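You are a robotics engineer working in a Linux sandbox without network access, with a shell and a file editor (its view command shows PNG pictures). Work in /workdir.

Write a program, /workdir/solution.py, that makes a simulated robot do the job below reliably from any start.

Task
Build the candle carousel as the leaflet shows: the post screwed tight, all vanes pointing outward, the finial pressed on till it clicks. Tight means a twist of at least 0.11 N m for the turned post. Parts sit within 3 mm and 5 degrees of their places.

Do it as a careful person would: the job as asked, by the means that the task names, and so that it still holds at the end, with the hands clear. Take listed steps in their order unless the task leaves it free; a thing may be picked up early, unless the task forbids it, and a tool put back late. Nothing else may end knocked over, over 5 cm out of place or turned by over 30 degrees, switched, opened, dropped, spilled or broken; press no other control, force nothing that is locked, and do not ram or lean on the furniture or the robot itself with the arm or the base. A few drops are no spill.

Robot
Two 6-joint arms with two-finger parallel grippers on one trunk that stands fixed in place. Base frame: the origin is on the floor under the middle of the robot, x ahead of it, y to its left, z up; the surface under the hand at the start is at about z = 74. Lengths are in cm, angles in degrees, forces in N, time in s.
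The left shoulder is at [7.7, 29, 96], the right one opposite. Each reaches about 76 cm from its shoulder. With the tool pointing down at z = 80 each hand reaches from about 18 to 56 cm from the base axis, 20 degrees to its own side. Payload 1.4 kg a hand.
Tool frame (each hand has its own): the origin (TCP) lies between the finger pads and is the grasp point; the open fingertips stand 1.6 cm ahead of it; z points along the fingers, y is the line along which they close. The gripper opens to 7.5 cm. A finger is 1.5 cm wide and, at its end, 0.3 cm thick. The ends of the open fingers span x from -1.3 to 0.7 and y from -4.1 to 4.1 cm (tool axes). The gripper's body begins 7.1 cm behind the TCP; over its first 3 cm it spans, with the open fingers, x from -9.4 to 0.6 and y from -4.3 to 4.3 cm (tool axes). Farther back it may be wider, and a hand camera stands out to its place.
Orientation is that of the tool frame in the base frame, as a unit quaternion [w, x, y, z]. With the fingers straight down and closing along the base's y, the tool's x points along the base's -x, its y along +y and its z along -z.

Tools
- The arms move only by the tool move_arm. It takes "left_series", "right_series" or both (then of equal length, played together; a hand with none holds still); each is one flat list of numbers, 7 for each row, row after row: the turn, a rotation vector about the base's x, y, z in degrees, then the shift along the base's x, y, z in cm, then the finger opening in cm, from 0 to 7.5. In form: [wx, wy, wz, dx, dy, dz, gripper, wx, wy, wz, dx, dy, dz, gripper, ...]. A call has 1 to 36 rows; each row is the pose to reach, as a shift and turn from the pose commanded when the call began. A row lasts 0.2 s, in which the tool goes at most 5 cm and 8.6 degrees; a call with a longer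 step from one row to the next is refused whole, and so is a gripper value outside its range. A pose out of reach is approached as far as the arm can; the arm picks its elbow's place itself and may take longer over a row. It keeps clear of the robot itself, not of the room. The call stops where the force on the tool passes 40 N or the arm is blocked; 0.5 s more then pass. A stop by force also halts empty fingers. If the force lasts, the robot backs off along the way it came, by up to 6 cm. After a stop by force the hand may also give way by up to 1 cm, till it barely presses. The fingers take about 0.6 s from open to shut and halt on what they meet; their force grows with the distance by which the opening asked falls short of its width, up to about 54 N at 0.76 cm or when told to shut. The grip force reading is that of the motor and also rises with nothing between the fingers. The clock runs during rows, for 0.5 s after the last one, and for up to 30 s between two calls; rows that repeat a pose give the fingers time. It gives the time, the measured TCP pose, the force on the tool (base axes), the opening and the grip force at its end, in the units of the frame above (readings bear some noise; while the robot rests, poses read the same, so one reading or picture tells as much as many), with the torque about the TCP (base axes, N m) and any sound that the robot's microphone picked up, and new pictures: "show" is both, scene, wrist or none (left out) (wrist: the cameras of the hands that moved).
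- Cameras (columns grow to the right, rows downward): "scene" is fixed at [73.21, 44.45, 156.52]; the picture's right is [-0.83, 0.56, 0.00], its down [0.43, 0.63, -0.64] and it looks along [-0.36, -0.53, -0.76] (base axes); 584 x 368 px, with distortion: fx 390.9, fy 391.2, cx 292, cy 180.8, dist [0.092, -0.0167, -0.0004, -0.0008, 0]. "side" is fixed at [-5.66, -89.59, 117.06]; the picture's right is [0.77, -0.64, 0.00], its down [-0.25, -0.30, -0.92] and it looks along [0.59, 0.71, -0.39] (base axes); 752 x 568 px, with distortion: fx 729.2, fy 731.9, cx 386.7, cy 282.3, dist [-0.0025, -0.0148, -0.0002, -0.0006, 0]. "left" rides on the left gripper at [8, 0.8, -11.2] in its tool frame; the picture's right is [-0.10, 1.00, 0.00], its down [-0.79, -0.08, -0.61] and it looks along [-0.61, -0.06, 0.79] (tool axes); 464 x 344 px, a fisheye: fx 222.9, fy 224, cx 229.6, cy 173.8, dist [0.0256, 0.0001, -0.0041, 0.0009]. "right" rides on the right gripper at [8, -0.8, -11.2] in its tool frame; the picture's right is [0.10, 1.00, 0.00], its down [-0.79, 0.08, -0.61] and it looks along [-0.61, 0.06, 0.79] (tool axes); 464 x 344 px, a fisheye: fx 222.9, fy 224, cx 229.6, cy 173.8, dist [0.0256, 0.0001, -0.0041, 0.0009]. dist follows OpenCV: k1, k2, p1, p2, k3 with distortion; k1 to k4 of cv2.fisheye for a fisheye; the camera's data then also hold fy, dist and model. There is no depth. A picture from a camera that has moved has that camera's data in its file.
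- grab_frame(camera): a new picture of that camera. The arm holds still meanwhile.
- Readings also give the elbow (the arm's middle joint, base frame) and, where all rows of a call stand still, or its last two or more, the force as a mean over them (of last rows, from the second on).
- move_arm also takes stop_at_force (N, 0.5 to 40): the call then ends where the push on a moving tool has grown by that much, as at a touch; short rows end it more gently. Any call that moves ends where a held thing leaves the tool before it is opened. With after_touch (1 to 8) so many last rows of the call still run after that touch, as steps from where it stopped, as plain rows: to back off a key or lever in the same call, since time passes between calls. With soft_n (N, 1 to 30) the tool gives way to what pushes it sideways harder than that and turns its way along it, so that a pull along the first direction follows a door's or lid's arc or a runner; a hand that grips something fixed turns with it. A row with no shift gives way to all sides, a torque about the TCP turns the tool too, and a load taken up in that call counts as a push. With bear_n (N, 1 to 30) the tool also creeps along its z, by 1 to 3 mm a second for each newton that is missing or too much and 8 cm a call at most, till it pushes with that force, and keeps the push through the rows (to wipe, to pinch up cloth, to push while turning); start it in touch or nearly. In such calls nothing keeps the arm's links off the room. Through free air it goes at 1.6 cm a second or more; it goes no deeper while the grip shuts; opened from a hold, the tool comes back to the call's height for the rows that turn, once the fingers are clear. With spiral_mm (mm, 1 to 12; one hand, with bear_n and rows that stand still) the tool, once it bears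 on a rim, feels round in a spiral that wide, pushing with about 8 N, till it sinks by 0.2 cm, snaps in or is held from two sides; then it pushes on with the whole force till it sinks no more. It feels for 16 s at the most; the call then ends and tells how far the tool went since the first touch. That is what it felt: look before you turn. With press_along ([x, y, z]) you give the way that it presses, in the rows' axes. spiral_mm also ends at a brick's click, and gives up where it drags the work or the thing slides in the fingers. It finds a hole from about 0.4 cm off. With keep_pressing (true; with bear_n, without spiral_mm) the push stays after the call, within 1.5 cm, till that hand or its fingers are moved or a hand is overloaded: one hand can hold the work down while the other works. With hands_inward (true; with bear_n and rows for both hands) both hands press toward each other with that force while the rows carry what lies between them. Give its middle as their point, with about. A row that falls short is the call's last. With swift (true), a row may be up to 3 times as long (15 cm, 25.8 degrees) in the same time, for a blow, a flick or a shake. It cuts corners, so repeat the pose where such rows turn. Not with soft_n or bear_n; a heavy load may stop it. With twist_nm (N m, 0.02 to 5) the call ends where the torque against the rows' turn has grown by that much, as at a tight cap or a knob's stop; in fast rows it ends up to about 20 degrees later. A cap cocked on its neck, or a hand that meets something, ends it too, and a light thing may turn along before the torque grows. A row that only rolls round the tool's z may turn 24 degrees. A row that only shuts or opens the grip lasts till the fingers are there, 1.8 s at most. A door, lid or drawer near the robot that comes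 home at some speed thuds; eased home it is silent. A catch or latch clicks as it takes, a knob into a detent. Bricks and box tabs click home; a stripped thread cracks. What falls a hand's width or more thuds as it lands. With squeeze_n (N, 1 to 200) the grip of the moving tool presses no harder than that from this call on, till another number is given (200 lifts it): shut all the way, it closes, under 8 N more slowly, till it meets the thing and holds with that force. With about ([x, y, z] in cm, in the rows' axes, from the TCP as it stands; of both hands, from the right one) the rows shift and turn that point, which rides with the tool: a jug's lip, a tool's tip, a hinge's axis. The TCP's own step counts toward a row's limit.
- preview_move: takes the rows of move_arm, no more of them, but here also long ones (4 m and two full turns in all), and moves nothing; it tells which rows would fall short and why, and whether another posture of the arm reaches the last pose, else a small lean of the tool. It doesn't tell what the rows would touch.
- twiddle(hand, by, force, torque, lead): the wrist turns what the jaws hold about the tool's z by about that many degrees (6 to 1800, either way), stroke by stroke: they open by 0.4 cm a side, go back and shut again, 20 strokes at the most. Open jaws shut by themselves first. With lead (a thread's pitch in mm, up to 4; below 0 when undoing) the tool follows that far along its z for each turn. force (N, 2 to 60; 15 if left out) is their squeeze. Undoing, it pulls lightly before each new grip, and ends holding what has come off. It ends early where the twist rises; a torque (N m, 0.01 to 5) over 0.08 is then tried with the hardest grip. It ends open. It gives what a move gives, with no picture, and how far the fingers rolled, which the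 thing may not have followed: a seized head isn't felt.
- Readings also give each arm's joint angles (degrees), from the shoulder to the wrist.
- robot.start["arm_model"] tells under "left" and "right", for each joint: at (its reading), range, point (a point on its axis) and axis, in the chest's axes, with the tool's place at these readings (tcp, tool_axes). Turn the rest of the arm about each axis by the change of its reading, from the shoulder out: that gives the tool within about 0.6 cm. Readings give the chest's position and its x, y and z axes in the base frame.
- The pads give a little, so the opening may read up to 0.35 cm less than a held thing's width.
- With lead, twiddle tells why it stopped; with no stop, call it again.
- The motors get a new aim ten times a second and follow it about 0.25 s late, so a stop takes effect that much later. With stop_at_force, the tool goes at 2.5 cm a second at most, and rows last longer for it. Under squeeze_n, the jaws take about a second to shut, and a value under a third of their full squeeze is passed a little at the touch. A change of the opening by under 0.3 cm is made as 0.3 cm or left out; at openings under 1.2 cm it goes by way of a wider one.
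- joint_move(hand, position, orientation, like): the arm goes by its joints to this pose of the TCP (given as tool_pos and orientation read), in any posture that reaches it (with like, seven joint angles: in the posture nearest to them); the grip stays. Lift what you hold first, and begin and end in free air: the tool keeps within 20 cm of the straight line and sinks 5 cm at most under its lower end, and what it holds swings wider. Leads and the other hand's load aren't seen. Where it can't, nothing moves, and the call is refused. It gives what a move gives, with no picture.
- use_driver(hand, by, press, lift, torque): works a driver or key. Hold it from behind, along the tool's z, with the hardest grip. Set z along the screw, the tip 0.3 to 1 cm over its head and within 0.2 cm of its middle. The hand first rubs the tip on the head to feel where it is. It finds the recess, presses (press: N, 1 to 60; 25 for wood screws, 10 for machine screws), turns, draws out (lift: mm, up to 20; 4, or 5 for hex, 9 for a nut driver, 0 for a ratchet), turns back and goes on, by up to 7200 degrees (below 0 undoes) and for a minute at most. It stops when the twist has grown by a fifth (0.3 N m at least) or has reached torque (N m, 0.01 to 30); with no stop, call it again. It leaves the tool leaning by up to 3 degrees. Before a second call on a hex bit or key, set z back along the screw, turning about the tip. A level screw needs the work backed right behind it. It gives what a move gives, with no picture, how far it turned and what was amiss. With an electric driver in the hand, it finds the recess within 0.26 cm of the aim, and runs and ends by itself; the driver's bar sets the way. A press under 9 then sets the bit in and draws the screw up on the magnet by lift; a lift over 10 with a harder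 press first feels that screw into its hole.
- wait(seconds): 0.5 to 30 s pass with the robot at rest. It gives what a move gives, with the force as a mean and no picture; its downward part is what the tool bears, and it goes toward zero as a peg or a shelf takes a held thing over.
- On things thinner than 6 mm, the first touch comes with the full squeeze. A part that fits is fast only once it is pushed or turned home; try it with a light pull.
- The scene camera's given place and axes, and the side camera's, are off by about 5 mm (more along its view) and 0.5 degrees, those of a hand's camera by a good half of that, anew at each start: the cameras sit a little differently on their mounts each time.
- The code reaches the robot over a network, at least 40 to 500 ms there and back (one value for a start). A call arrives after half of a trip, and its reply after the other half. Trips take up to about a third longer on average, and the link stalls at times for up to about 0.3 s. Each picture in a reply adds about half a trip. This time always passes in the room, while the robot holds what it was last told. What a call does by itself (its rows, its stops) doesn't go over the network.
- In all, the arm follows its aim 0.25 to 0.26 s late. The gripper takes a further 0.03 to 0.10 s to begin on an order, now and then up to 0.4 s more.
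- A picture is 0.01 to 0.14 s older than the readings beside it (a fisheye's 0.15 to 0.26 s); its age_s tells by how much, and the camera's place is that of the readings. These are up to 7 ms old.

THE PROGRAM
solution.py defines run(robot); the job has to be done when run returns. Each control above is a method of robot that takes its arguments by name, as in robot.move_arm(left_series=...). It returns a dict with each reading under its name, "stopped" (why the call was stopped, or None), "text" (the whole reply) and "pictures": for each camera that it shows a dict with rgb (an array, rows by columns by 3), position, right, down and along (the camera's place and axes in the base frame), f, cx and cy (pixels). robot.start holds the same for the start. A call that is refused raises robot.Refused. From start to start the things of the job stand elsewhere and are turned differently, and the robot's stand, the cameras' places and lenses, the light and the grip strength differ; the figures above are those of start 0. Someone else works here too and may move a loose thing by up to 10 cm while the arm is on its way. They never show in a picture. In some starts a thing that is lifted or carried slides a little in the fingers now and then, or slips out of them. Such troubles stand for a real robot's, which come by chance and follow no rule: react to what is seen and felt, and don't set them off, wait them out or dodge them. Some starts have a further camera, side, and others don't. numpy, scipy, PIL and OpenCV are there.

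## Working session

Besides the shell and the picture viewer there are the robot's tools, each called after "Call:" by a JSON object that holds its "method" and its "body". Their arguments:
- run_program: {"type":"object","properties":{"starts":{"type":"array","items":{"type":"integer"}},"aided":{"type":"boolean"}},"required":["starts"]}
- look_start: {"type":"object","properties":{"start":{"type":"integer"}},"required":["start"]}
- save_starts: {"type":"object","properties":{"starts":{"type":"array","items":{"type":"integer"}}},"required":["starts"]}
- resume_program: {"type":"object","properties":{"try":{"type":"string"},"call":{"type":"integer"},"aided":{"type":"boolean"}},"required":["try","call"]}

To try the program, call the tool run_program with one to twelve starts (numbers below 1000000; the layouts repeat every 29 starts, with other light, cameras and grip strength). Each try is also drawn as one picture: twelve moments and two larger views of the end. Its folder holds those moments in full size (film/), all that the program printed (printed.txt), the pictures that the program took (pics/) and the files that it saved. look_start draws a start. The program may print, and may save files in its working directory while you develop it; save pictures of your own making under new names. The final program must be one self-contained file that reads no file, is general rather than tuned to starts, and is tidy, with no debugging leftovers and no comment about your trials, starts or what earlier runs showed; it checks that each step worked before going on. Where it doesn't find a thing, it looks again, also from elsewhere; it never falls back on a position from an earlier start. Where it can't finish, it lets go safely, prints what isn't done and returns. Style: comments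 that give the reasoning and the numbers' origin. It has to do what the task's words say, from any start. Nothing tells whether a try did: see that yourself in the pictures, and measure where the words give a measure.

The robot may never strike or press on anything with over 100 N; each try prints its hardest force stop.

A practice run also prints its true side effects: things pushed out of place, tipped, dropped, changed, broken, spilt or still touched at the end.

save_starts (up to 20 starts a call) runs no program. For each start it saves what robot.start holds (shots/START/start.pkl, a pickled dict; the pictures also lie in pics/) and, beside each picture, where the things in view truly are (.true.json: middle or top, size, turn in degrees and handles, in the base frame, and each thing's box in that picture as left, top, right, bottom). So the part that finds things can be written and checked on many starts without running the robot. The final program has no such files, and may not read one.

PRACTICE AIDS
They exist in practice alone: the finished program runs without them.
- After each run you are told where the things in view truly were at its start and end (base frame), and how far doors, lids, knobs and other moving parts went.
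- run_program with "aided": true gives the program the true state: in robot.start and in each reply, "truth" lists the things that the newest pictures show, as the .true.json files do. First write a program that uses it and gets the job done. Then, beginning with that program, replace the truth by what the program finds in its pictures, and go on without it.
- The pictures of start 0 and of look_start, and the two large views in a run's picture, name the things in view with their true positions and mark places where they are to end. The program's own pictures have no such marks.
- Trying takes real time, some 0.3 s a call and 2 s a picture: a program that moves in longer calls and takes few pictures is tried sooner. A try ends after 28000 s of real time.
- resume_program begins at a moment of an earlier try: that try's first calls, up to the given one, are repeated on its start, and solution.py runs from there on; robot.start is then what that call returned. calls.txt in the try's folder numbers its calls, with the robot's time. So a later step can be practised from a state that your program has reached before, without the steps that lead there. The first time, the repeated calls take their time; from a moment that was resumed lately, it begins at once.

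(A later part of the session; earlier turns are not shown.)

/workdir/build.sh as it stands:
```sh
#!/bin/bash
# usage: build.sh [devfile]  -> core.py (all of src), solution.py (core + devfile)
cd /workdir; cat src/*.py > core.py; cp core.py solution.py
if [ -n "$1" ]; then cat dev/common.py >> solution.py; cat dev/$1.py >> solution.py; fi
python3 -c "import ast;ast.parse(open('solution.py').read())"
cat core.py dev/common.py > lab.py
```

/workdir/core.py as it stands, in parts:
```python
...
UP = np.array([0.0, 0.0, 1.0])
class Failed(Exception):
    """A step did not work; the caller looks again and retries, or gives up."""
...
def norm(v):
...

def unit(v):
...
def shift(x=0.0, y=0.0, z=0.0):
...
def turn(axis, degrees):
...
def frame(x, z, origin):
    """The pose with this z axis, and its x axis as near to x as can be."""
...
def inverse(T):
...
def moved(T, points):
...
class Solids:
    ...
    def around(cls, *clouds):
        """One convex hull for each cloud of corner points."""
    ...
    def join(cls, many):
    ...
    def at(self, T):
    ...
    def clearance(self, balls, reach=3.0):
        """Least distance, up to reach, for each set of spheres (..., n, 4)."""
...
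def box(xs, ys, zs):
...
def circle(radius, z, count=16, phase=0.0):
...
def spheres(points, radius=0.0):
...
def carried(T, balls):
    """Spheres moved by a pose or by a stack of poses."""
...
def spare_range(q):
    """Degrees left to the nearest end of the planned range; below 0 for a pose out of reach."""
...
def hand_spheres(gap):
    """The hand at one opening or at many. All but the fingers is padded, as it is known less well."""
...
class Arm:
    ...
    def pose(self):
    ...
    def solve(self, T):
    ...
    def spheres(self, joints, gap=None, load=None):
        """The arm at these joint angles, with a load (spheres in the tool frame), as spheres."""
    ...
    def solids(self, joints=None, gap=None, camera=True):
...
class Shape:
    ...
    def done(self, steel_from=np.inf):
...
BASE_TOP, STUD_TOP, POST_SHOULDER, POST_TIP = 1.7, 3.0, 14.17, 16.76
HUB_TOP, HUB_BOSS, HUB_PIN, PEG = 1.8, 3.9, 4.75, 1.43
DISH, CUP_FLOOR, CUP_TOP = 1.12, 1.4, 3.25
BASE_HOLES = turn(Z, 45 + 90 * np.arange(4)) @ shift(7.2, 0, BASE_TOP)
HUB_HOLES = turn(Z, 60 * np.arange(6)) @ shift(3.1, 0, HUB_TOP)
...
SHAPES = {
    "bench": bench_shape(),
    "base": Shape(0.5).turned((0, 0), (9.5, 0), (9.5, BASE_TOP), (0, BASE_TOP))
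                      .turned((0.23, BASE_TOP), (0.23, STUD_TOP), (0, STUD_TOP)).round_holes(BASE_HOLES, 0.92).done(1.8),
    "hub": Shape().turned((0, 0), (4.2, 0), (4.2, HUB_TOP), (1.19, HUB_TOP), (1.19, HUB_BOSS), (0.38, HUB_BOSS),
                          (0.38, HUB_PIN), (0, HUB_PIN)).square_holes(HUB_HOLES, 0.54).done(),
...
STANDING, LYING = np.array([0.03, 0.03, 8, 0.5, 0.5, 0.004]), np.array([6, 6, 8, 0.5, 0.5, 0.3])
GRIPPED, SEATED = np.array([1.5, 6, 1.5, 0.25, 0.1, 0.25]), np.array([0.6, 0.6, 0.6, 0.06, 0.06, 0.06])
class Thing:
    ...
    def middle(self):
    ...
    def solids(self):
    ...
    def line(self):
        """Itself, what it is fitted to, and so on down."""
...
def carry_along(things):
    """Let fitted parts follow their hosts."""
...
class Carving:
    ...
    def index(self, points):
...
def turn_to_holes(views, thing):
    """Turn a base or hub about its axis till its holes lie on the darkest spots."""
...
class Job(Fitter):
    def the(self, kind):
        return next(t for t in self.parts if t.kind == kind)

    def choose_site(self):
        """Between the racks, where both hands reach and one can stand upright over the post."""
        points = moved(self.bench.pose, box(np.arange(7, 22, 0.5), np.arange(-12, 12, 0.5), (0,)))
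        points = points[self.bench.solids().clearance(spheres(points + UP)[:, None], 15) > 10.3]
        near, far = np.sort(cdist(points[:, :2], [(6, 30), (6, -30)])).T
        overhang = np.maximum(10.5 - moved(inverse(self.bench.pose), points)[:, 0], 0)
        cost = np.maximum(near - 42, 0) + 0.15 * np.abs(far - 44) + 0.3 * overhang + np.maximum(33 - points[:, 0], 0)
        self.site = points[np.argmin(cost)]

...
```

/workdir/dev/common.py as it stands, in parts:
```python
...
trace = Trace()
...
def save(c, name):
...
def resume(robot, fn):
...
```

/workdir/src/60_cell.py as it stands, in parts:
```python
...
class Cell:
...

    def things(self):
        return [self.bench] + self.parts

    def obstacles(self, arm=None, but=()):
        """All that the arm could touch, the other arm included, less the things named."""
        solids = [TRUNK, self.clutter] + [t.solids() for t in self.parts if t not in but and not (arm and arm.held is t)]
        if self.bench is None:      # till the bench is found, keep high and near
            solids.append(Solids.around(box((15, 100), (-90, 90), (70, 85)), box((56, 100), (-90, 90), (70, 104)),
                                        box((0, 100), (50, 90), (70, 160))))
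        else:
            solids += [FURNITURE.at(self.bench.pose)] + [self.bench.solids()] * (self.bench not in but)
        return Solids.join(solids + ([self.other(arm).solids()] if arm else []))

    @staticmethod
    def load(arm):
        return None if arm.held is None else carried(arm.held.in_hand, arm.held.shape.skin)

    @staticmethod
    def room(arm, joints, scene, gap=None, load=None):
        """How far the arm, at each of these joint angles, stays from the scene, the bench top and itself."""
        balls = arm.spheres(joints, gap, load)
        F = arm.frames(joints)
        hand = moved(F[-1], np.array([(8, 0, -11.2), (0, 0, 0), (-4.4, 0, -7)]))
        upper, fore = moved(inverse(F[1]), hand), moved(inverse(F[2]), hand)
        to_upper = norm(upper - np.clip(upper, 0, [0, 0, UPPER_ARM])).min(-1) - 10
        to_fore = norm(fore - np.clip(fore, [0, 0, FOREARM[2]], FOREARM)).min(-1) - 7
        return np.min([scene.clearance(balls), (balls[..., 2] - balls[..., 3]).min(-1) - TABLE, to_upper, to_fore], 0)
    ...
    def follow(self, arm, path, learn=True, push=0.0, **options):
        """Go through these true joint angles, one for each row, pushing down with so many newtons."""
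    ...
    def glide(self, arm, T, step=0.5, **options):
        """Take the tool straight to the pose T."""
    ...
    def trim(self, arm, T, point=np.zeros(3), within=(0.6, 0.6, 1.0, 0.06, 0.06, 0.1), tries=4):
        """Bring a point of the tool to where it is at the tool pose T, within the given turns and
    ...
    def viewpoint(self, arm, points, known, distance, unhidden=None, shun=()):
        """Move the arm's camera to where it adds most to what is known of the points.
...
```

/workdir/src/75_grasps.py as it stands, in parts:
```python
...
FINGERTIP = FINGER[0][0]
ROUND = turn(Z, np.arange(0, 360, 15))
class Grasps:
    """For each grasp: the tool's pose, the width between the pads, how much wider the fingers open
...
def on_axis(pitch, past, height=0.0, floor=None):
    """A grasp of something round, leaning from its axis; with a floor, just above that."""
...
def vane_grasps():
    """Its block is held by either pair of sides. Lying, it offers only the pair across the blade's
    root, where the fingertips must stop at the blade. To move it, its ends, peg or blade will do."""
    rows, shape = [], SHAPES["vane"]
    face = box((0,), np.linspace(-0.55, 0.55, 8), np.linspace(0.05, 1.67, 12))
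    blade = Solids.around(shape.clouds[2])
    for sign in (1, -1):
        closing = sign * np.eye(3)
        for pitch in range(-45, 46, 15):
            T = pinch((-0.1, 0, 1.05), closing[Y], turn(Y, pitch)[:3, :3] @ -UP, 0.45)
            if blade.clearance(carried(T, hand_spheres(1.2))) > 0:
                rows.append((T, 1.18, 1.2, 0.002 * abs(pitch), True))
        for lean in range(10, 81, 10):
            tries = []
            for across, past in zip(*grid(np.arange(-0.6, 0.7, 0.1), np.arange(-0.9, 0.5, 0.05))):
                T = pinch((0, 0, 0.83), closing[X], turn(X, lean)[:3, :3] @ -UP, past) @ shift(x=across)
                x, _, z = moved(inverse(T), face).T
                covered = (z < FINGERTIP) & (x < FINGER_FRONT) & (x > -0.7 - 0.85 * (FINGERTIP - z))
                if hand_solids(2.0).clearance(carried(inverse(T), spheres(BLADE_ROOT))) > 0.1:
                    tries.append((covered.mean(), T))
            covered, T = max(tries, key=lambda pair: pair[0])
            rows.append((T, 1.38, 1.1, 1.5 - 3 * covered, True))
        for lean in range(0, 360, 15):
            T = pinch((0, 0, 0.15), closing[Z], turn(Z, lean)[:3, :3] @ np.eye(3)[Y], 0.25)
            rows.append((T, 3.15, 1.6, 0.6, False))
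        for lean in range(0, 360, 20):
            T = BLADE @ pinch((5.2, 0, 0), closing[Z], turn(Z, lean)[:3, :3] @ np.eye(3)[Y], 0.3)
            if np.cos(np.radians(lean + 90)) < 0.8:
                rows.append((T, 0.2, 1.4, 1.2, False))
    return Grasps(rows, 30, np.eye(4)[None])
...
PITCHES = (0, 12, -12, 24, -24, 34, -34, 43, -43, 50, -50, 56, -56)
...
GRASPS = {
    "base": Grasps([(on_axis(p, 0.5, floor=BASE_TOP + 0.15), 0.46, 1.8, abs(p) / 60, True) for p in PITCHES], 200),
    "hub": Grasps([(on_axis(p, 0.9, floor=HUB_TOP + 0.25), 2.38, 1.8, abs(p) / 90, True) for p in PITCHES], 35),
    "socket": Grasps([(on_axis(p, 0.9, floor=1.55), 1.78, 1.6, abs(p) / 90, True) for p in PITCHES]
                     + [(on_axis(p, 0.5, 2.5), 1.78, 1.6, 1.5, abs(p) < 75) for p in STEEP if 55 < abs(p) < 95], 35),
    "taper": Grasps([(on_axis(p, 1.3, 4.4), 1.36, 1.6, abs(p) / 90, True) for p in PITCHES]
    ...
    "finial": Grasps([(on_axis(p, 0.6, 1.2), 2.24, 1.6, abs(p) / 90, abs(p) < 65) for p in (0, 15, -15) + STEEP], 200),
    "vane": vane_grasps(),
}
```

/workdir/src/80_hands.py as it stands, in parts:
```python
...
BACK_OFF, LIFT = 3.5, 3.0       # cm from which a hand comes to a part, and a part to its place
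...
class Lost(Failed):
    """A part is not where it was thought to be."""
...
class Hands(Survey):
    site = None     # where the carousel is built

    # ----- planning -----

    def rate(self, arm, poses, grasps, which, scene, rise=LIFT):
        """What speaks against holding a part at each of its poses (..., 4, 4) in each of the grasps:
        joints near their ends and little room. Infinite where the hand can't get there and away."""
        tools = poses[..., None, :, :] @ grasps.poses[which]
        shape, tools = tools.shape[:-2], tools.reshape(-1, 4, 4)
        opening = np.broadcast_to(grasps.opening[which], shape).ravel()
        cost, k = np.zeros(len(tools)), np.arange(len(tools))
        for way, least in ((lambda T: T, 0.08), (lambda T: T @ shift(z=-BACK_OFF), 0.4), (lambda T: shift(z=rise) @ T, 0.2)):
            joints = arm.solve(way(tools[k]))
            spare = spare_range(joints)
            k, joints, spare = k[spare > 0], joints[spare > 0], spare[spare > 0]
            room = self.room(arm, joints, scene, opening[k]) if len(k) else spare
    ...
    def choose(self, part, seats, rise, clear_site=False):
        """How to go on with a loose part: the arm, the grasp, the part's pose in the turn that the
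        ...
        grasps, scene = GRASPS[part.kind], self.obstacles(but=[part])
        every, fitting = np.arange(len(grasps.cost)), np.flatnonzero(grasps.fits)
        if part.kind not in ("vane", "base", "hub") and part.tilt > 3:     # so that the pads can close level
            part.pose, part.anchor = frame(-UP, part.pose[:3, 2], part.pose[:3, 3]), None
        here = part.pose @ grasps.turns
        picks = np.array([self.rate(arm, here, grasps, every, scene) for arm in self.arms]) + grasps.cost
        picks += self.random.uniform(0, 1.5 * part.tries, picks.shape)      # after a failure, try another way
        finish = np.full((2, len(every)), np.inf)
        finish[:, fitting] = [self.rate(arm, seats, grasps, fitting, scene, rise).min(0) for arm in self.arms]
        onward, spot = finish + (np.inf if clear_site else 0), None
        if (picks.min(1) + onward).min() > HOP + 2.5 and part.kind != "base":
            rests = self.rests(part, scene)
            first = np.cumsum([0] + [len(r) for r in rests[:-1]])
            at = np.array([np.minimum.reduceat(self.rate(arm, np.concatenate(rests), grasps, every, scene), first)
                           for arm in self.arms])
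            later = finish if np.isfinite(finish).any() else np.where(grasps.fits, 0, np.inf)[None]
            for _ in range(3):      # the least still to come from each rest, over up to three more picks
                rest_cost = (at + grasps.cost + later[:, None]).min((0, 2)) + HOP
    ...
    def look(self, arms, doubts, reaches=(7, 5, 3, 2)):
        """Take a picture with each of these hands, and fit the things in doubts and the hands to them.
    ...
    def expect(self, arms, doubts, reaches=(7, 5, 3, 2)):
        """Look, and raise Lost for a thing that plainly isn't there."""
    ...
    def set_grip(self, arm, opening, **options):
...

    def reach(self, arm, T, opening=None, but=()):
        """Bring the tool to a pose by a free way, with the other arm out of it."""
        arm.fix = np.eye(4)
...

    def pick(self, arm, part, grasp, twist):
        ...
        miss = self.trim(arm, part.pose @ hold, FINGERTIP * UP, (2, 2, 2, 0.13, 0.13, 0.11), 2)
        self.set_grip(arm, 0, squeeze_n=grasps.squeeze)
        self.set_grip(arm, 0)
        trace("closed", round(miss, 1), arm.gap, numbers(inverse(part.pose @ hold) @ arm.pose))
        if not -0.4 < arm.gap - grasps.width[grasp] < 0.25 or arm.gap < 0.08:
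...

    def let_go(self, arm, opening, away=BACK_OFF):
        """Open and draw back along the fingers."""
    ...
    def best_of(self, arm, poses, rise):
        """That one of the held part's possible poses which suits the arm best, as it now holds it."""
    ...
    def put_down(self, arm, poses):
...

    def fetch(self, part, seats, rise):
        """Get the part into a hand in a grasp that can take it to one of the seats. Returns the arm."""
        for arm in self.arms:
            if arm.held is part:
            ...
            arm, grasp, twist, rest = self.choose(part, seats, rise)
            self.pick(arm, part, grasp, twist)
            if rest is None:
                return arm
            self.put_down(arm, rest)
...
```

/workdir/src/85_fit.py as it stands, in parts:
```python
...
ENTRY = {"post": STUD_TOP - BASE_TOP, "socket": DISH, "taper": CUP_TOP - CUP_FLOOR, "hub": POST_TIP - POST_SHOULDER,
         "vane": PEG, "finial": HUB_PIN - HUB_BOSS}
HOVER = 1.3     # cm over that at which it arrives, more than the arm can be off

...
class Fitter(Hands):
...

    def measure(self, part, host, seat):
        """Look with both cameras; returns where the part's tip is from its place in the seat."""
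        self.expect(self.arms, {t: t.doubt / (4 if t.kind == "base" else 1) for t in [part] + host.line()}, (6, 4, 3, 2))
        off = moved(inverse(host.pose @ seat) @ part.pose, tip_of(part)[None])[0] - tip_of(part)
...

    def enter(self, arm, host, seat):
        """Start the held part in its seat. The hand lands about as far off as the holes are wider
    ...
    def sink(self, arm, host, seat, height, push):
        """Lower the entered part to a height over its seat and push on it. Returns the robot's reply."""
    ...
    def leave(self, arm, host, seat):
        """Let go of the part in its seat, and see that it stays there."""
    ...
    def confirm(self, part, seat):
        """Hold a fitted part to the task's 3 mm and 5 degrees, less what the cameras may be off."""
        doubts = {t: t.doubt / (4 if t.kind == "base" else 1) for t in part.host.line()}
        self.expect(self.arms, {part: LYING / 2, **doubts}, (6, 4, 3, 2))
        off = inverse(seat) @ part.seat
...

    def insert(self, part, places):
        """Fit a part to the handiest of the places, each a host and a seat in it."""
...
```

```bash
cd /workdir && python3 - <<'E'
def sub(fn,a,b,n=1):
    s=open(fn).read(); assert a in s,(fn,a); open(fn,'w').write(s.replace(a,b,n))
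f='src/75_grasps.py'
sub(f,'''    blade = Solids.around(shape.clouds[2])
''','''    blade = Solids.around(shape.clouds[2])
    wheel = Solids.join([SHAPES["hub"].solids] + [shape.solids.at(T) for T in HUB_HOLES[1:]]).at(inverse(HUB_HOLES[0]))

    def fits(T, opening):       # whether it could go in as the last one, between five others
        return wheel.clearance(carried(T @ shift(z=[0, -1, -2]), hand_spheres(opening))).min() > 0.1

''')
sub(f,"0.002 * abs(pitch), True))","0.002 * abs(pitch), fits(T, 2.4)))")
sub(f,"1.5 - 3 * covered, True))","1.5 - 3 * covered, fits(T, 2.5)))")
sub(f,'''    "vane": vane_grasps(),
}
''','''    "vane": vane_grasps(),
}
# The hub is spun by the pin on its top, lightly, so that the pads slip before the carousel lifts.
PIN_GRASPS = Grasps([(on_axis(p, 0.5, floor=HUB_BOSS + 0.15), 0.76, 2.0, abs(p) / 90, False) for p in PITCHES], 10)
''')
f='src/80_hands.py'
sub(f,'''        finish[:, fitting] = [self.rate(arm, seats, grasps, fitting, scene, rise).min(0) for arm in self.arms]
''','''        finish[:, fitting] = [self.rate(arm, seats, grasps, fitting, self.obstacles(but=[part] + self.wheel()), rise).min(0)
                              for arm in self.arms]
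''')
sub(f,'''    # ----- planning -----
''','''    # ----- planning -----

    def wheel(self):
        """The vanes in the hub. Plans leave them out, as they can be spun aside."""
        return [t for t in self.parts if t.kind == "vane" and t.host]
''')
sub(f,'''    def fetch(self, part, seats, rise):
        """Get the part into a hand in a grasp that can take it to one of the seats. Returns the arm."""
''','''    def fetch(self, part, seats, rise, make_ready=None):
        """Get the part into a hand in a grasp that can take it to one of the seats. Returns the arm.
        make_ready(arm, grasp) is called while both hands are still free."""
''')
sub(f,'''            self.pick(arm, part, grasp, twist)
            if rest is None:
''','''            if rest is None and make_ready:
                make_ready(arm, grasp)
            self.pick(arm, part, grasp, twist)
            if rest is None:
''')
f='src/85_fit.py'
s=open(f).read(); s=s[:s.index('    def insert(')].rstrip()+'\n'; open(f,'w').write(s)
E
cat > src/87_turn.py <<'E'

    # ----- turning things about the carousel's axis -----

    def free_holes(self, host):
        """The holes of the base or hub, in its frame, that hold no socket or vane yet."""
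        holes = BASE_HOLES if host.kind == "base" else HUB_HOLES
        taken = [t.seat[:2, 3] for t in self.parts if t.host is host and t.kind in ("socket", "vane")]
        return holes[cdist(holes[:, :2, 3], taken + [(0, 0)]).min(1) > 1.5]

    def spin(self, hub, steps):
        """Turn the hub by so many steps of 15 degrees, in as few strokes as the arms' ranges allow."""
        while steps:
            axis, way, scene = frame(hub.pose[:3, 0], UP, hub.pose[:3, 3]), np.sign(steps), self.obstacles()
            cost = np.array([self.rate(arm, axis @ ROUND, PIN_GRASPS, slice(None), scene, 1.0) for arm in self.arms])
            worst, count = cost + PIN_GRASPS.cost, 0
            while count < abs(steps) and np.isfinite(np.maximum(worst, np.roll(cost, -way * (count + 1), 1))).any():
                count += 1
                worst = np.maximum(worst, np.roll(cost, -way * count, 1))
            if not count:
                raise Failed("no hand can spin the hub")
            a, k, g = np.unravel_index(np.argmin(worst), worst.shape)
            arm, hold = self.arms[a], ROUND[k] @ PIN_GRASPS.poses[g]
            trace("spin", arm.name, steps, count, g)

            def tool(degrees=0.0):
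                return frame(axis[:3, 0], UP, hub.pose[:3, 3]) @ turn(Z, degrees) @ hold

            self.reach(arm, tool() @ shift(z=-BACK_OFF), PIN_GRASPS.opening[g])
            self.expect([arm], self.doubts_down(hub))
            self.glide(arm, tool())
            self.trim(arm, tool(), FINGERTIP * UP, (2, 2, 2, 0.13, 0.13, 0.11), 2)
            self.shut(arm, PIN_GRASPS.squeeze)
            self.follow(arm, arm.solve(tool(way * np.arange(5, 15 * count + 1, 5.0))), learn=False)
            hub.seat = hub.seat @ turn(Z, 15 * way * count)
            carry_along(self.parts)
            self.let_go(arm, PIN_GRASPS.opening[g])
            self.expect([arm], self.doubts_down(hub))
            steps -= way * count

    def spin_for(self, arm, grasp):
        """Spin the hub, if need be, so that this arm can fill a hole in this grasp, and more after it."""
        hub, steps = self.the("hub"), np.arange(-12, 12)
        seats = hub.pose @ turn(Z, 15 * steps)[:, None] @ self.free_holes(hub)
        cost = self.rate(arm, seats, GRASPS["vane"], [grasp], self.obstacles(but=self.wheel()), PEG + HOVER)[..., 0]
        if cost[steps == 0].min() > cost.min() + 0.45:
            self.spin(hub, steps[np.argmin(cost.min(1) + 0.02 * np.abs(steps) - 0.15 * (cost < cost.min() + 0.4).sum(1))])

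    def screw(self, post):
        """Screw the post down in strokes, pushing on it so that the base keeps still on the mat.

        The wrist's reading of the twist is its own friction while the thread runs. Once it has risen
        by twice the task's 0.11 N m, the post is tight; soon after that the pads or the base slip,
        which saves the thread."""
        base, hold, yaws = post.host, GRASPS["post"].poses[0], np.arange(360, -361, -6.0)

        def tools(degrees):
            return shift(*post.pose[:3, 3]) @ turn(Z, degrees) @ hold

        strokes = []
        for arm in self.arms:
            joints = arm.solve(tools(yaws))
            free = spare_range(joints) > 0
            free[free] = self.room(arm, joints[free], self.obstacles(but=[post]), 4.6) > 1
            runs = ndimage.label(free)[0]
            strokes.append(yaws[free & (runs == np.argmax(np.bincount(runs, free)))][:45])
        arm, stroke = max(zip(self.arms, strokes), key=lambda pair: len(pair[1]))
        if len(stroke) < 8:
            raise Failed("no hand can turn the post")
        trace("screw", arm.name, stroke[0], stroke[-1])
        self.reach(arm, tools(stroke[0]) @ shift(z=-1.5), 4.6)
        idle, risen = 0.2, 0
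        for _ in range(int(9 * 360 / (stroke[0] - stroke[-1])) + 1):    # the thread takes some 4 turns
            self.expect([arm], {post: np.array([0.5, 0.5, 1e-3, 0.03, 0.03, 0.1]), base: STANDING / 2})
            self.glide(arm, tools(stroke[0]))
            self.trim(arm, tools(stroke[0]), within=(2, 2, 3, 0.15, 0.15, 0.2), tries=1)
            self.shut(arm, 30)
            if abs(arm.gap - GRASPS["post"].width[0]) > 0.4:
                raise Lost(post)
            for part in np.array_split(stroke[1:], (len(stroke) + 6) // 8):
                twist = self.follow(arm, arm.solve(tools(part)), learn=False, push=8, twist_nm=0.7)[arm.name + "_moment"][2]
                idle = min(idle, max(twist, 0.08))
                risen += (twist > idle + 0.13) + 2 * (twist > idle + 0.22)
                trace("  turn", part[-1], twist, round(post.seat[2, 3], 2))
                if risen > 2:
                    self.glide(arm, arm.pose, learn=False)
                    return self.let_go(arm, 4.6)
            self.glide(arm, arm.pose, learn=False)
            self.set_grip(arm, 4.6)
            self.follow(arm, arm.solve(tools(stroke[::-1])))
        raise Failed("the post doesn't get tight")
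E
cat > src/90_job.py <<'E'


# ---------------------------------------------------------------------------------------------
# The job, in the leaflet's order.
# ---------------------------------------------------------------------------------------------

class Job(Fitter):
    base_set = post_tight = holes_known = False

    def choose_site(self):
        """Between the racks, where both hands reach and one can stand upright over the post."""
        points = moved(self.bench.pose, box(np.arange(7, 22, 0.5), np.arange(-12, 12, 0.5), (0,)))
        points = points[self.bench.solids().clearance(spheres(points + UP)[:, None], 15) > 10.3]
        near, far = np.sort(cdist(points[:, :2], [(6, 30), (6, -30)])).T
        overhang = np.maximum(10.5 - moved(inverse(self.bench.pose), points)[:, 0], 0)
        cost = np.maximum(near - 42, 0) + 0.15 * np.abs(far - 44) + 0.3 * overhang + np.maximum(33 - points[:, 0], 0)
        self.site = points[np.argmin(cost)]

    def seats_at_site(self, kind):
        """The poses in which a part of this kind may come to sit, before the base is there."""
        hub = BASE_TOP + POST_SHOULDER
        seat = {"base": shift(), "post": shift(z=BASE_TOP), "socket": BASE_HOLES @ shift(z=-DISH),
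                "taper": BASE_HOLES @ shift(z=CUP_FLOOR - DISH), "hub": shift(z=hub), "vane": shift(z=hub) @ HUB_HOLES,
                "finial": shift(z=hub + HUB_BOSS)}[kind]
        return shift(*self.site) @ (seat[..., None, :, :] @ ROUND).reshape(-1, 4, 4)

    def set_base(self):
        """Clear the site, and bring the base there by its stud."""
        for part in self.parts:
            if part.kind != "base" and part.anchor is None and norm((moved(part.pose, part.shape.marks) - self.site)[:, :2]).min() < 12:
                self.current = part
                arm, grasp, twist, rest = self.choose(part, self.seats_at_site(part.kind), LIFT, clear_site=True)
                self.pick(arm, part, grasp, twist)
                return self.put_down(arm, rest)
        self.current, seats = self.the("base"), self.seats_at_site("base")
        self.put_down(self.fetch(self.current, seats, LIFT), seats)
        self.base_set = True

    def find_holes(self):
        """The base may have turned along as the post came tight."""
        base = self.the("base")
        points, known = moved(base.pose, circle(BASE_HOLES[0, :2, 3] @ unit([1, 1]), BASE_TOP + 0.1, 12)), np.zeros((12, 3, 3))
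        eyes = [arm for arm in self.arms if self.viewpoint(arm, points, known, (16, 26), self.the("post").solids())]
        if not eyes:
            raise Failed("no view of the base's holes")
        self.look(eyes, {base: STANDING})
        turn_to_holes(self.views, base)
        self.expect(eyes, {base: STANDING / 2})
        self.holes_known = True

    def places(self, kind):
        """The free places for a part of this kind, each as a host and a seat in that."""
        if kind == "vane":
            return [(self.the("hub"), seat) for seat in self.free_holes(self.the("hub"))]
        if kind == "socket":
            places = [(self.the("base"), hole @ shift(z=-DISH)) for hole in self.free_holes(self.the("base"))]
        else:
            host, height = {"post": ("base", BASE_TOP), "taper": ("socket", CUP_FLOOR), "hub": ("post", POST_SHOULDER),
                            "finial": ("hub", HUB_BOSS)}[kind]
            places = [(t, shift(z=height)) for t in self.parts
                      if t.kind == host and not any(p.host is t and p.kind == kind for p in self.parts)]
        return [(host, seat @ turned) for host, seat in places for turned in ROUND]

    def fit(self, part):
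        self.current, rise = part, ENTRY[part.kind] + HOVER

        def poses():
            return np.array([host.pose @ seat for host, seat in self.places(part.kind)])

        if part.kind == "vane":
            arm = self.fetch(part, self.the("hub").pose @ ROUND @ HUB_HOLES[0], rise, self.spin_for)
        else:
            arm = self.fetch(part, poses(), rise)
        host, seat = self.places(part.kind)[self.best_of(arm, poses(), rise)]
        self.enter(arm, host, seat)
        save(self, "in_" + part.kind)
        if part.kind == "post":
            seat = seat @ shift(z=THREAD)
        if part.kind == "finial":
            for push in (5, 10, 15, 22, 30):
                self.sink(arm, host, seat, 0.3, push)
                self.measure(part, host, seat)
        else:
            self.sink(arm, host, seat, 0, 3)
        self.leave(arm, host, seat)

    def step(self):
        """Do the next thing that isn't done. Tells whether there was one."""
        post = self.the("post")
        loose = [t for kind in ("socket", "taper", "hub", "vane", "finial") for t in self.parts if t.kind == kind and not t.host]
        self.current = None
        if not self.base_set:
            self.set_base()
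        elif not post.host:
            self.fit(post)
        elif not self.post_tight:
            post.anchor = None
            self.screw(post)
            post.seat = post.anchor = shift(z=BASE_TOP)
            self.post_tight = True
        elif not self.holes_known:
            self.find_holes()
        elif loose:     # of its kind: one that is in a hand, else the least troublesome, else the topmost
            self.fit(min((t for t in loose if t.kind == loose[0].kind), key=lambda t: (t.in_hand is None, t.tries, -t.middle[2])))
        else:
            return False
        return True
E
python3 - <<'E'
def sub(fn,a,b,n=1):
    s=open(fn).read(); assert a in s,(fn,a); open(fn,'w').write(s.replace(a,b,n))
import os; os.chdir('/workdir')
sub('src/60_cell.py','''    def things(self):''','''    def the(self, kind):
        return next(t for t in self.parts if t.kind == kind)

    def things(self):''')
f='src/80_hands.py'
sub(f,'''    def reach(self''','''    def shut(self, arm, squeeze):
        """Under a set squeeze the jaws take a second, which is two such calls."""
        self.set_grip(arm, 0, squeeze_n=squeeze)
        self.set_grip(arm, 0)

    def reach(self''')
sub(f,'''        self.set_grip(arm, 0, squeeze_n=grasps.squeeze)
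        self.set_grip(arm, 0)
''','''        self.shut(arm, grasps.squeeze)
''')
f='src/85_fit.py'
sub(f,'''    def measure(self''','''    @staticmethod
    def doubts_down(thing):
        """The doubts about a thing and all that it is fitted to. The base seldom stirs."""
        return {t: t.doubt / (4 if t.kind == "base" else 1) for t in thing.line()}

    def measure(self''')
sub(f,'{t: t.doubt / (4 if t.kind == "base" else 1) for t in [part] + host.line()}','{part: GRIPPED, **self.doubts_down(host)}')
sub(f,'''        doubts = {t: t.doubt / (4 if t.kind == "base" else 1) for t in part.host.line()}
        self.expect(self.arms, {part: LYING / 2, **doubts}, (6, 4, 3, 2))''','''        self.expect(self.arms, {part: LYING / 2, **self.doubts_down(part.host)}, (6, 4, 3, 2))''')
sub(f,'''HOVER = 1.3 ''','''THREAD = 0.38   # how far over the base the post stands when its thread begins
HOVER = 1.3 ''')
E
cat > dev/a8.py <<'E'
def run(robot):
    c=resume(robot,'023_start0/hub'); robot=c.robot
    c.base_set=c.post_tight=c.holes_known=True
    try:
        k=0
        while c.step():
            k+=1; save(c,'s%d'%k)
    except Failed as e: trace('FAILED',e); print('FAILED',e); save(c,'failed')
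E
./build.sh a8; OMP_NUM_THREADS=1 python3 t27.py | tail -12
```

```text
[ 30. -32.  75.] 83 right 64 True 0.1
[ 30. -32.  75.] 83 right 64 True 0.3
[ 42. -66.  75.] 81 right 64 True 0.1
[ 42. -66.  75.] 81 right 64 True 0.3
[ 55. -58.  75.] 82 right 92 False 1.0
[ 55. -58.  75.] 82 right 92 False 2.1
[ 46. -46.  75.] 82 right 11 False 1.1
[ 46. -46.  75.] 82 right 11 False 2.3
[ 59. -42.  75.] 79 right 38 False 1.1
[ 59. -42.  75.] 79 right 38 False 2.3
[ 34. -53.  76.] 31 right 4 True 0.1
[ 34. -53.  76.] 31 right 4 True 0.3
```

Call:
{"method": "resume_program", "body": {"try": "023_start0", "call": 624, "aided": true}}

```text
start 0: the program ran to its end; ended at 1344 s after 116 calls; force stops 0; side effects: car vane is still touched; picture: runs/024_start0/film.png
truly, at the start (base frame, cm): round carousel base middle [52.4, -12.8, 75.5], turned -4.0 degrees; brass candle socket middle [62.7, 5.5, 75.6], turned 167.0 degrees; small red taper middle [45.4, 28.8, 78.0], turned -90.0 degrees; brass candle socket middle [30.1, -2.5, 75.6], turned 57.0 degrees; small red taper middle [45.4, 21.6, 78.0], turned -90.0 degrees; brass candle socket middle [40.7, 13.4, 75.6], turned -101.0 degrees; small red taper middle [45.4, 14.4, 78.0], turned -90.0 degrees; brass candle socket middle [30.1, -10.2, 75.6], turned 79.0 degrees; small red taper middle [45.4, 7.2, 78.0], turned -90.0 degrees; vane hub middle [53.3, -29.1, 76.4], turned -92.0 degrees; wooden vane middle [34.6, -17.0, 75.3], turned 81.0 degrees; wooden vane middle [33.6, -53.1, 75.8], turned -33.0 degrees; wooden vane middle [45.7, -45.8, 75.3], turned 100.0 degrees; wooden vane middle [29.6, -32.0, 75.3], turned -76.0 degrees; wooden vane middle [58.4, -42.2, 75.3], turned -62.0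 degrees; wooden vane middle [54.3, -58.1, 75.3], turned 164.0 degrees
truly, at the end (base frame, cm): round carousel base middle [35.6, -7.4, 75.5], turned 163.0 degrees; brass candle socket middle [29.2, -10.7, 76.3], turned 164.0 degrees; small red taper middle [29.2, -10.7, 79.6], turned -53.0 degrees; brass candle socket middle [42.0, -4.0, 76.3], turned 103.0 degrees; small red taper middle [42.0, -4.0, 79.6], turned -122.0 degrees; brass candle socket middle [32.3, -1.0, 76.3], turned 140.0 degrees; small red taper middle [39.0, -13.8, 79.6], turned -62.0 degrees; brass candle socket middle [39.0, -13.8, 76.3], turned 6.0 degrees; small red taper middle [32.2, -1.0, 79.6], turned -78.0 degrees; vane hub middle [35.7, -7.3, 92.5], turned 23.0 degrees; wooden vane middle [42.1, -66.3, 75.3], turned -39.0 degrees; wooden vane middle [41.8, -8.8, 93.4], turned -48.0 degrees; wooden vane middle [45.7, -45.8, 75.3], turned 100.0 degrees; wooden vane middle [29.6, -32.0, 75.3], turned -76.0 degrees; wooden vane middle [58.4, -42.2, 75.3], turned -62.0 degrees; wooden vane middle [54.3, -58.1, 75.3], turned 164.0 degrees
FAILED the vane is not where it was
```

```bash
cd /workdir && cut -c1-230 runs/024_start0/trace.txt | tail -70
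```

```text
[624 251s] pick vane right 4 [ 33.8 -53.3  75.8] 33
[626 255s] look [('vane', (0.87), ([0.  , 0.01, 0.15]))]
[628 257s] look [('vane', (0.77), ([-0.01,  0.01,  0.  ]))]
[633 262s] closed 1.9 1.22 [ 0.39  0.6   0.33  0.17 -0.09  0.12]
[635 264s] look [('vane', (0.81), ([-0.07, -0.14,  0.07]))]
[637 272s] watch [-13.71   6.74   5.86]
[639 274s] look [('vane', (0.69), ([ 0.23,  0.06, -0.16])), ('hub', (0.78), ([ 0.  , -0.02,  0.01])), ('post', (0.77), ([-0.  , -0.02, -0.02])), ('base', (0.85), ([-0.04,  0.  , -0.  ]))]
[639 274s] off [0.12 0.2  2.33] [1.59 0.22 0.05]
[641 276s] trim 0.4914164977700253
[643 277s] look [('vane', (0.54), ([-0.2 ,  0.08, -0.01])), ('hub', (0.75), ([-0.  , -0.03, -0.01])), ('post', (0.8), ([ 0.  , -0.02, -0.02])), ('base', (0.85), ([-0., -0., -0.]))]
[643 277s] off [-0.11 -0.2   1.66] [-1.37 -1.25  0.71]
[646 281s] trim 2.7446715101660857
[648 283s] look [('vane', (0.51), ([-0.14,  0.08, -0.  ])), ('hub', (0.76), ([ 0.02,  0.  , -0.  ])), ('post', (0.78), ([ 0.01,  0.01, -0.01])), ('base', (0.84), ([ 0.01,  0.  , -0.  ]))]
[648 283s] off [-0.15 -0.25  1.8 ] [-0.95 -1.49  1.53]
[651 290s] trim 2.2247285091695086
[654 294s] look [('vane', (0.47), ([-0.19,  0.01, -0.03])), ('hub', (0.8), ([-0.05,  0.06,  0.01])), ('post', (0.8), ([-0.03,  0.01,  0.  ])), ('base', (0.83), ([-0.03, -0.  , -0.  ]))]
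[654 294s] off [-0.18 -0.3   1.55] [-1.04 -2.57 -4.84]
[657 299s] look [('vane', (0.38), ([-0.05,  0.16,  0.08])), ('hub', (0.76), ([ 0.  ,  0.02, -0.04])), ('post', (0.76), ([ 0.05, -0.02, -0.02])), ('base', (0.82), ([ 0.02, -0.  , -0.  ]))]
[657 299s] off [-0.07 -0.04  1.9 ] [-0.47  3.81  1.18]
[660 303s] trim 0.8667467140793584
[662 304s] look [('vane', (0.4), ([-0.  , -0.05,  0.06])), ('hub', (0.79), ([-0.01, -0.03,  0.01])), ('post', (0.75), ([-0.01, -0.  ,  0.01])), ('base', (0.82), ([-0.01, -0.02, -0.  ]))]
[662 304s] off [ 0.02 -0.07  1.83] [-2.22  1.87 -1.01]
[665 310s] look [('vane', (0.39), ([ 0.03, -0.05,  0.03])), ('hub', (0.78), ([ 0.02, -0.  ,  0.02])), ('post', (0.75), ([-0.01,  0.01,  0.01])), ('base', (0.88), ([ 0.01, -0.  , -0.  ]))]
[665 310s] off [-0.03 -0.03  1.72] [ 2.51 -2.76 -1.77]
[668 315s] look [('vane', (0.42), ([ 0.11,  0.03, -0.06])), ('hub', (0.79), ([-0.01,  0.01, -0.02])), ('post', (0.73), ([ 0.02, -0.02, -0.01])), ('base', (0.84), ([0.  , 0.01, 0.  ]))]
[668 315s] off [ 0.07 -0.05  1.74] [-0.07  1.87 -1.85]
[670 318s] trim 0.8510445319496778
[672 320s] look [('vane', (0.44), ([-0.01, -0.08, -0.03])), ('hub', (0.79), ([ 0.02, -0.04,  0.01])), ('post', (0.77), ([-0.02, -0.  ,  0.01])), ('base', (0.84), ([-0.  , -0.02, -0.  ]))]
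[672 320s] off [-0.07 -0.07  1.69] [ 1.37 -1.23 -0.65]
[675 325s] trim 3.8899275163174707
[677 326s] look [('vane', (0.41), ([0.14, 0.04, 0.01])), ('hub', (0.77), ([-0.01,  0.02,  0.01])), ('post', (0.77), ([0.02, 0.  , 0.01])), ('base', (0.85), ([ 0.02,  0.  , -0.  ]))]
[677 326s] off [0.02 0.32 1.8 ] [ 1.73 -3.22 -1.87]
[680 333s] trim 2.665996848733121
[683 338s] look [('vane', (0.41), ([-0.12, -0.  ,  0.02])), ('hub', (0.79), ([-0.02,  0.  , -0.  ])), ('post', (0.77), ([-0.02, -0.  , -0.  ])), ('base', (0.85), ([-0.03, -0.  ,  0.  ]))]
[683 338s] off [-0.01 -0.03  1.68] [-2.49  2.08 -6.54]
[686 345s] look [('vane', (0.44), ([0.04, 0.02, 0.03])), ('hub', (0.79), ([-0.  , -0.02,  0.03])), ('post', (0.76), ([-0.01, -0.01,  0.01])), ('base', (0.88), ([ 0.02, -0.  ,  0.  ]))]
[686 345s] off [-0.06  0.01  1.68] [-0.02  0.86 -4.35]
[689 353s] trim 2.0300647210472977
[691 355s] look [('vane', (0.49), ([-0.09,  0.05,  0.05])), ('hub', (0.8), ([0.  , 0.01, 0.01])), ('post', (0.75), ([ 0.01, -0.01, -0.  ])), ('base', (0.9), ([-0.01, -0.01,  0.  ]))]
[691 355s] off [-0.12 -0.09  1.69] [-0.05 -0.52 -2.34]
[694 363s] trim 1.8090138185178795
[696 365s] look [('vane', (0.48), ([-0.04,  0.03,  0.04])), ('hub', (0.82), ([ 0.02, -0.  , -0.02])), ('post', (0.76), ([ 0.02,  0.  , -0.02])), ('base', (0.88), ([ 0.  ,  0.01, -0.  ]))]
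[696 365s] off [-0.13 -0.09  1.72] [-0.47 -0.26 -3.28]
[699 372s] trim 2.4368464827459135
[702 377s] look [('vane', (0.53), ([-0.1 ,  0.02,  0.06])), ('hub', (0.72), ([-0.01,  0.02,  0.02])), ('post', (0.78), ([-0.01,  0.01,  0.01])), ('base', (0.87), ([0.01, 0.01, 0.  ]))]
[702 377s] off [-0.16  0.47  1.74] [3.78 0.69 3.91]
[705 383s] look [('vane', (0.49), ([ 0.07,  0.04, -0.01])), ('hub', (0.72), ([ 0.02, -0.01,  0.01])), ('post', (0.77), ([ 0.  , -0.01, -0.  ])), ('base', (0.88), ([ 0.01, -0.01,  0.  ]))]
[705 383s] off [-0.25  0.22  1.75] [-1.9   1.66 -0.78]
[708 391s] trim 0.8093929739347416
[710 393s] look [('vane', (0.45), ([-0.16,  0.14,  0.02])), ('hub', (0.8), ([-0.01,  0.  , -0.01])), ('post', (0.8), ([-0.01, -0.  , -0.01])), ('base', (0.9), ([-0.02, -0.01,  0.  ]))]
[710 393s] off [-0.18 -0.14  1.8 ] [ 3.48 -0.65 -0.63]
[713 401s] trim 1.1070127157934095
[715 403s] look [('vane', (0.44), ([-0.12,  0.08,  0.02])), ('hub', (0.8), ([ 0.02,  0.01, -0.  ])), ('post', (0.77), ([ 0.02,  0.02, -0.01])), ('base', (0.87), ([0.03, 0.01, 0.  ]))]
[715 403s] off [-0.12 -0.1   1.81] [-0.17 -1.18 -2.29]
[718 411s] trim 1.195188392880003
[721 417s] look [('vane', (0.45), ([-0.15,  0.  ,  0.11])), ('hub', (0.81), ([-0.03,  0.03,  0.03])), ('post', (0.79), ([-0.  ,  0.  ,  0.02])), ('base', (0.85), ([-0.01,  0.01, -0.  ]))]
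[721 417s] off [-0.08 -0.09  1.87] [ 2.06  0.25 -6.49]
[724 423s] look [('vane', (0.53), ([ 0.06,  0.13, -0.07])), ('hub', (0.8), ([ 0.02, -0.03, -0.01])), ('post', (0.77), ([ 0.01, -0.01, -0.01])), ('base', (0.87), ([ 0.  , -0.02,  0.  ]))]
[724 423s] off [-0.14 -0.02  1.87] [ 2.79 -1.52 -2.75]
[727 432s] trim 1.5745361602916397
[729 434s] look [('vane', (0.42), ([-0.13,  0.03, -0.06])), ('hub', (0.79), ([-0.01, -0.02,  0.01])), ('post', (0.75), ([-0.01, -0.01,  0.  ])), ('base', (0.86), ([-0.01, -0.01,  0.  ]))]
[729 434s] off [-0.16 -0.02  1.83] [ 0.44 -0.17 -0.58]
[732 443s] trim 4.328480478588181
[734 444s] look [('vane', (0.33), ([-0.17,  0.2 ,  0.03])), ('hub', (0.77), ([-0.01,  0.01,  0.01])), ('post', (0.69), ([0.03, 0.03, 0.  ])), ('base', (0.86), ([0.  , 0.01, 0.  ]))]
[734 444s] off [-0.38  0.07  1.92] [ 0.8  -0.29 -2.4 ]
[737 452s] trim 13.306687630473224
[740 459s] look [('vane', (0.19), ([ 0.98,  0.05, -0.68])), ('hub', (0.5), ([-0.01,  0.05, -0.04])), ('post', (0.48), ([-0.  ,  0.05, -0.02])), ('base', (0.83), ([-0.07, -0.01,  0.  ]))]
[740 459s] FAILED the vane is not where it was
[740 459s] SAVED failed 740
```

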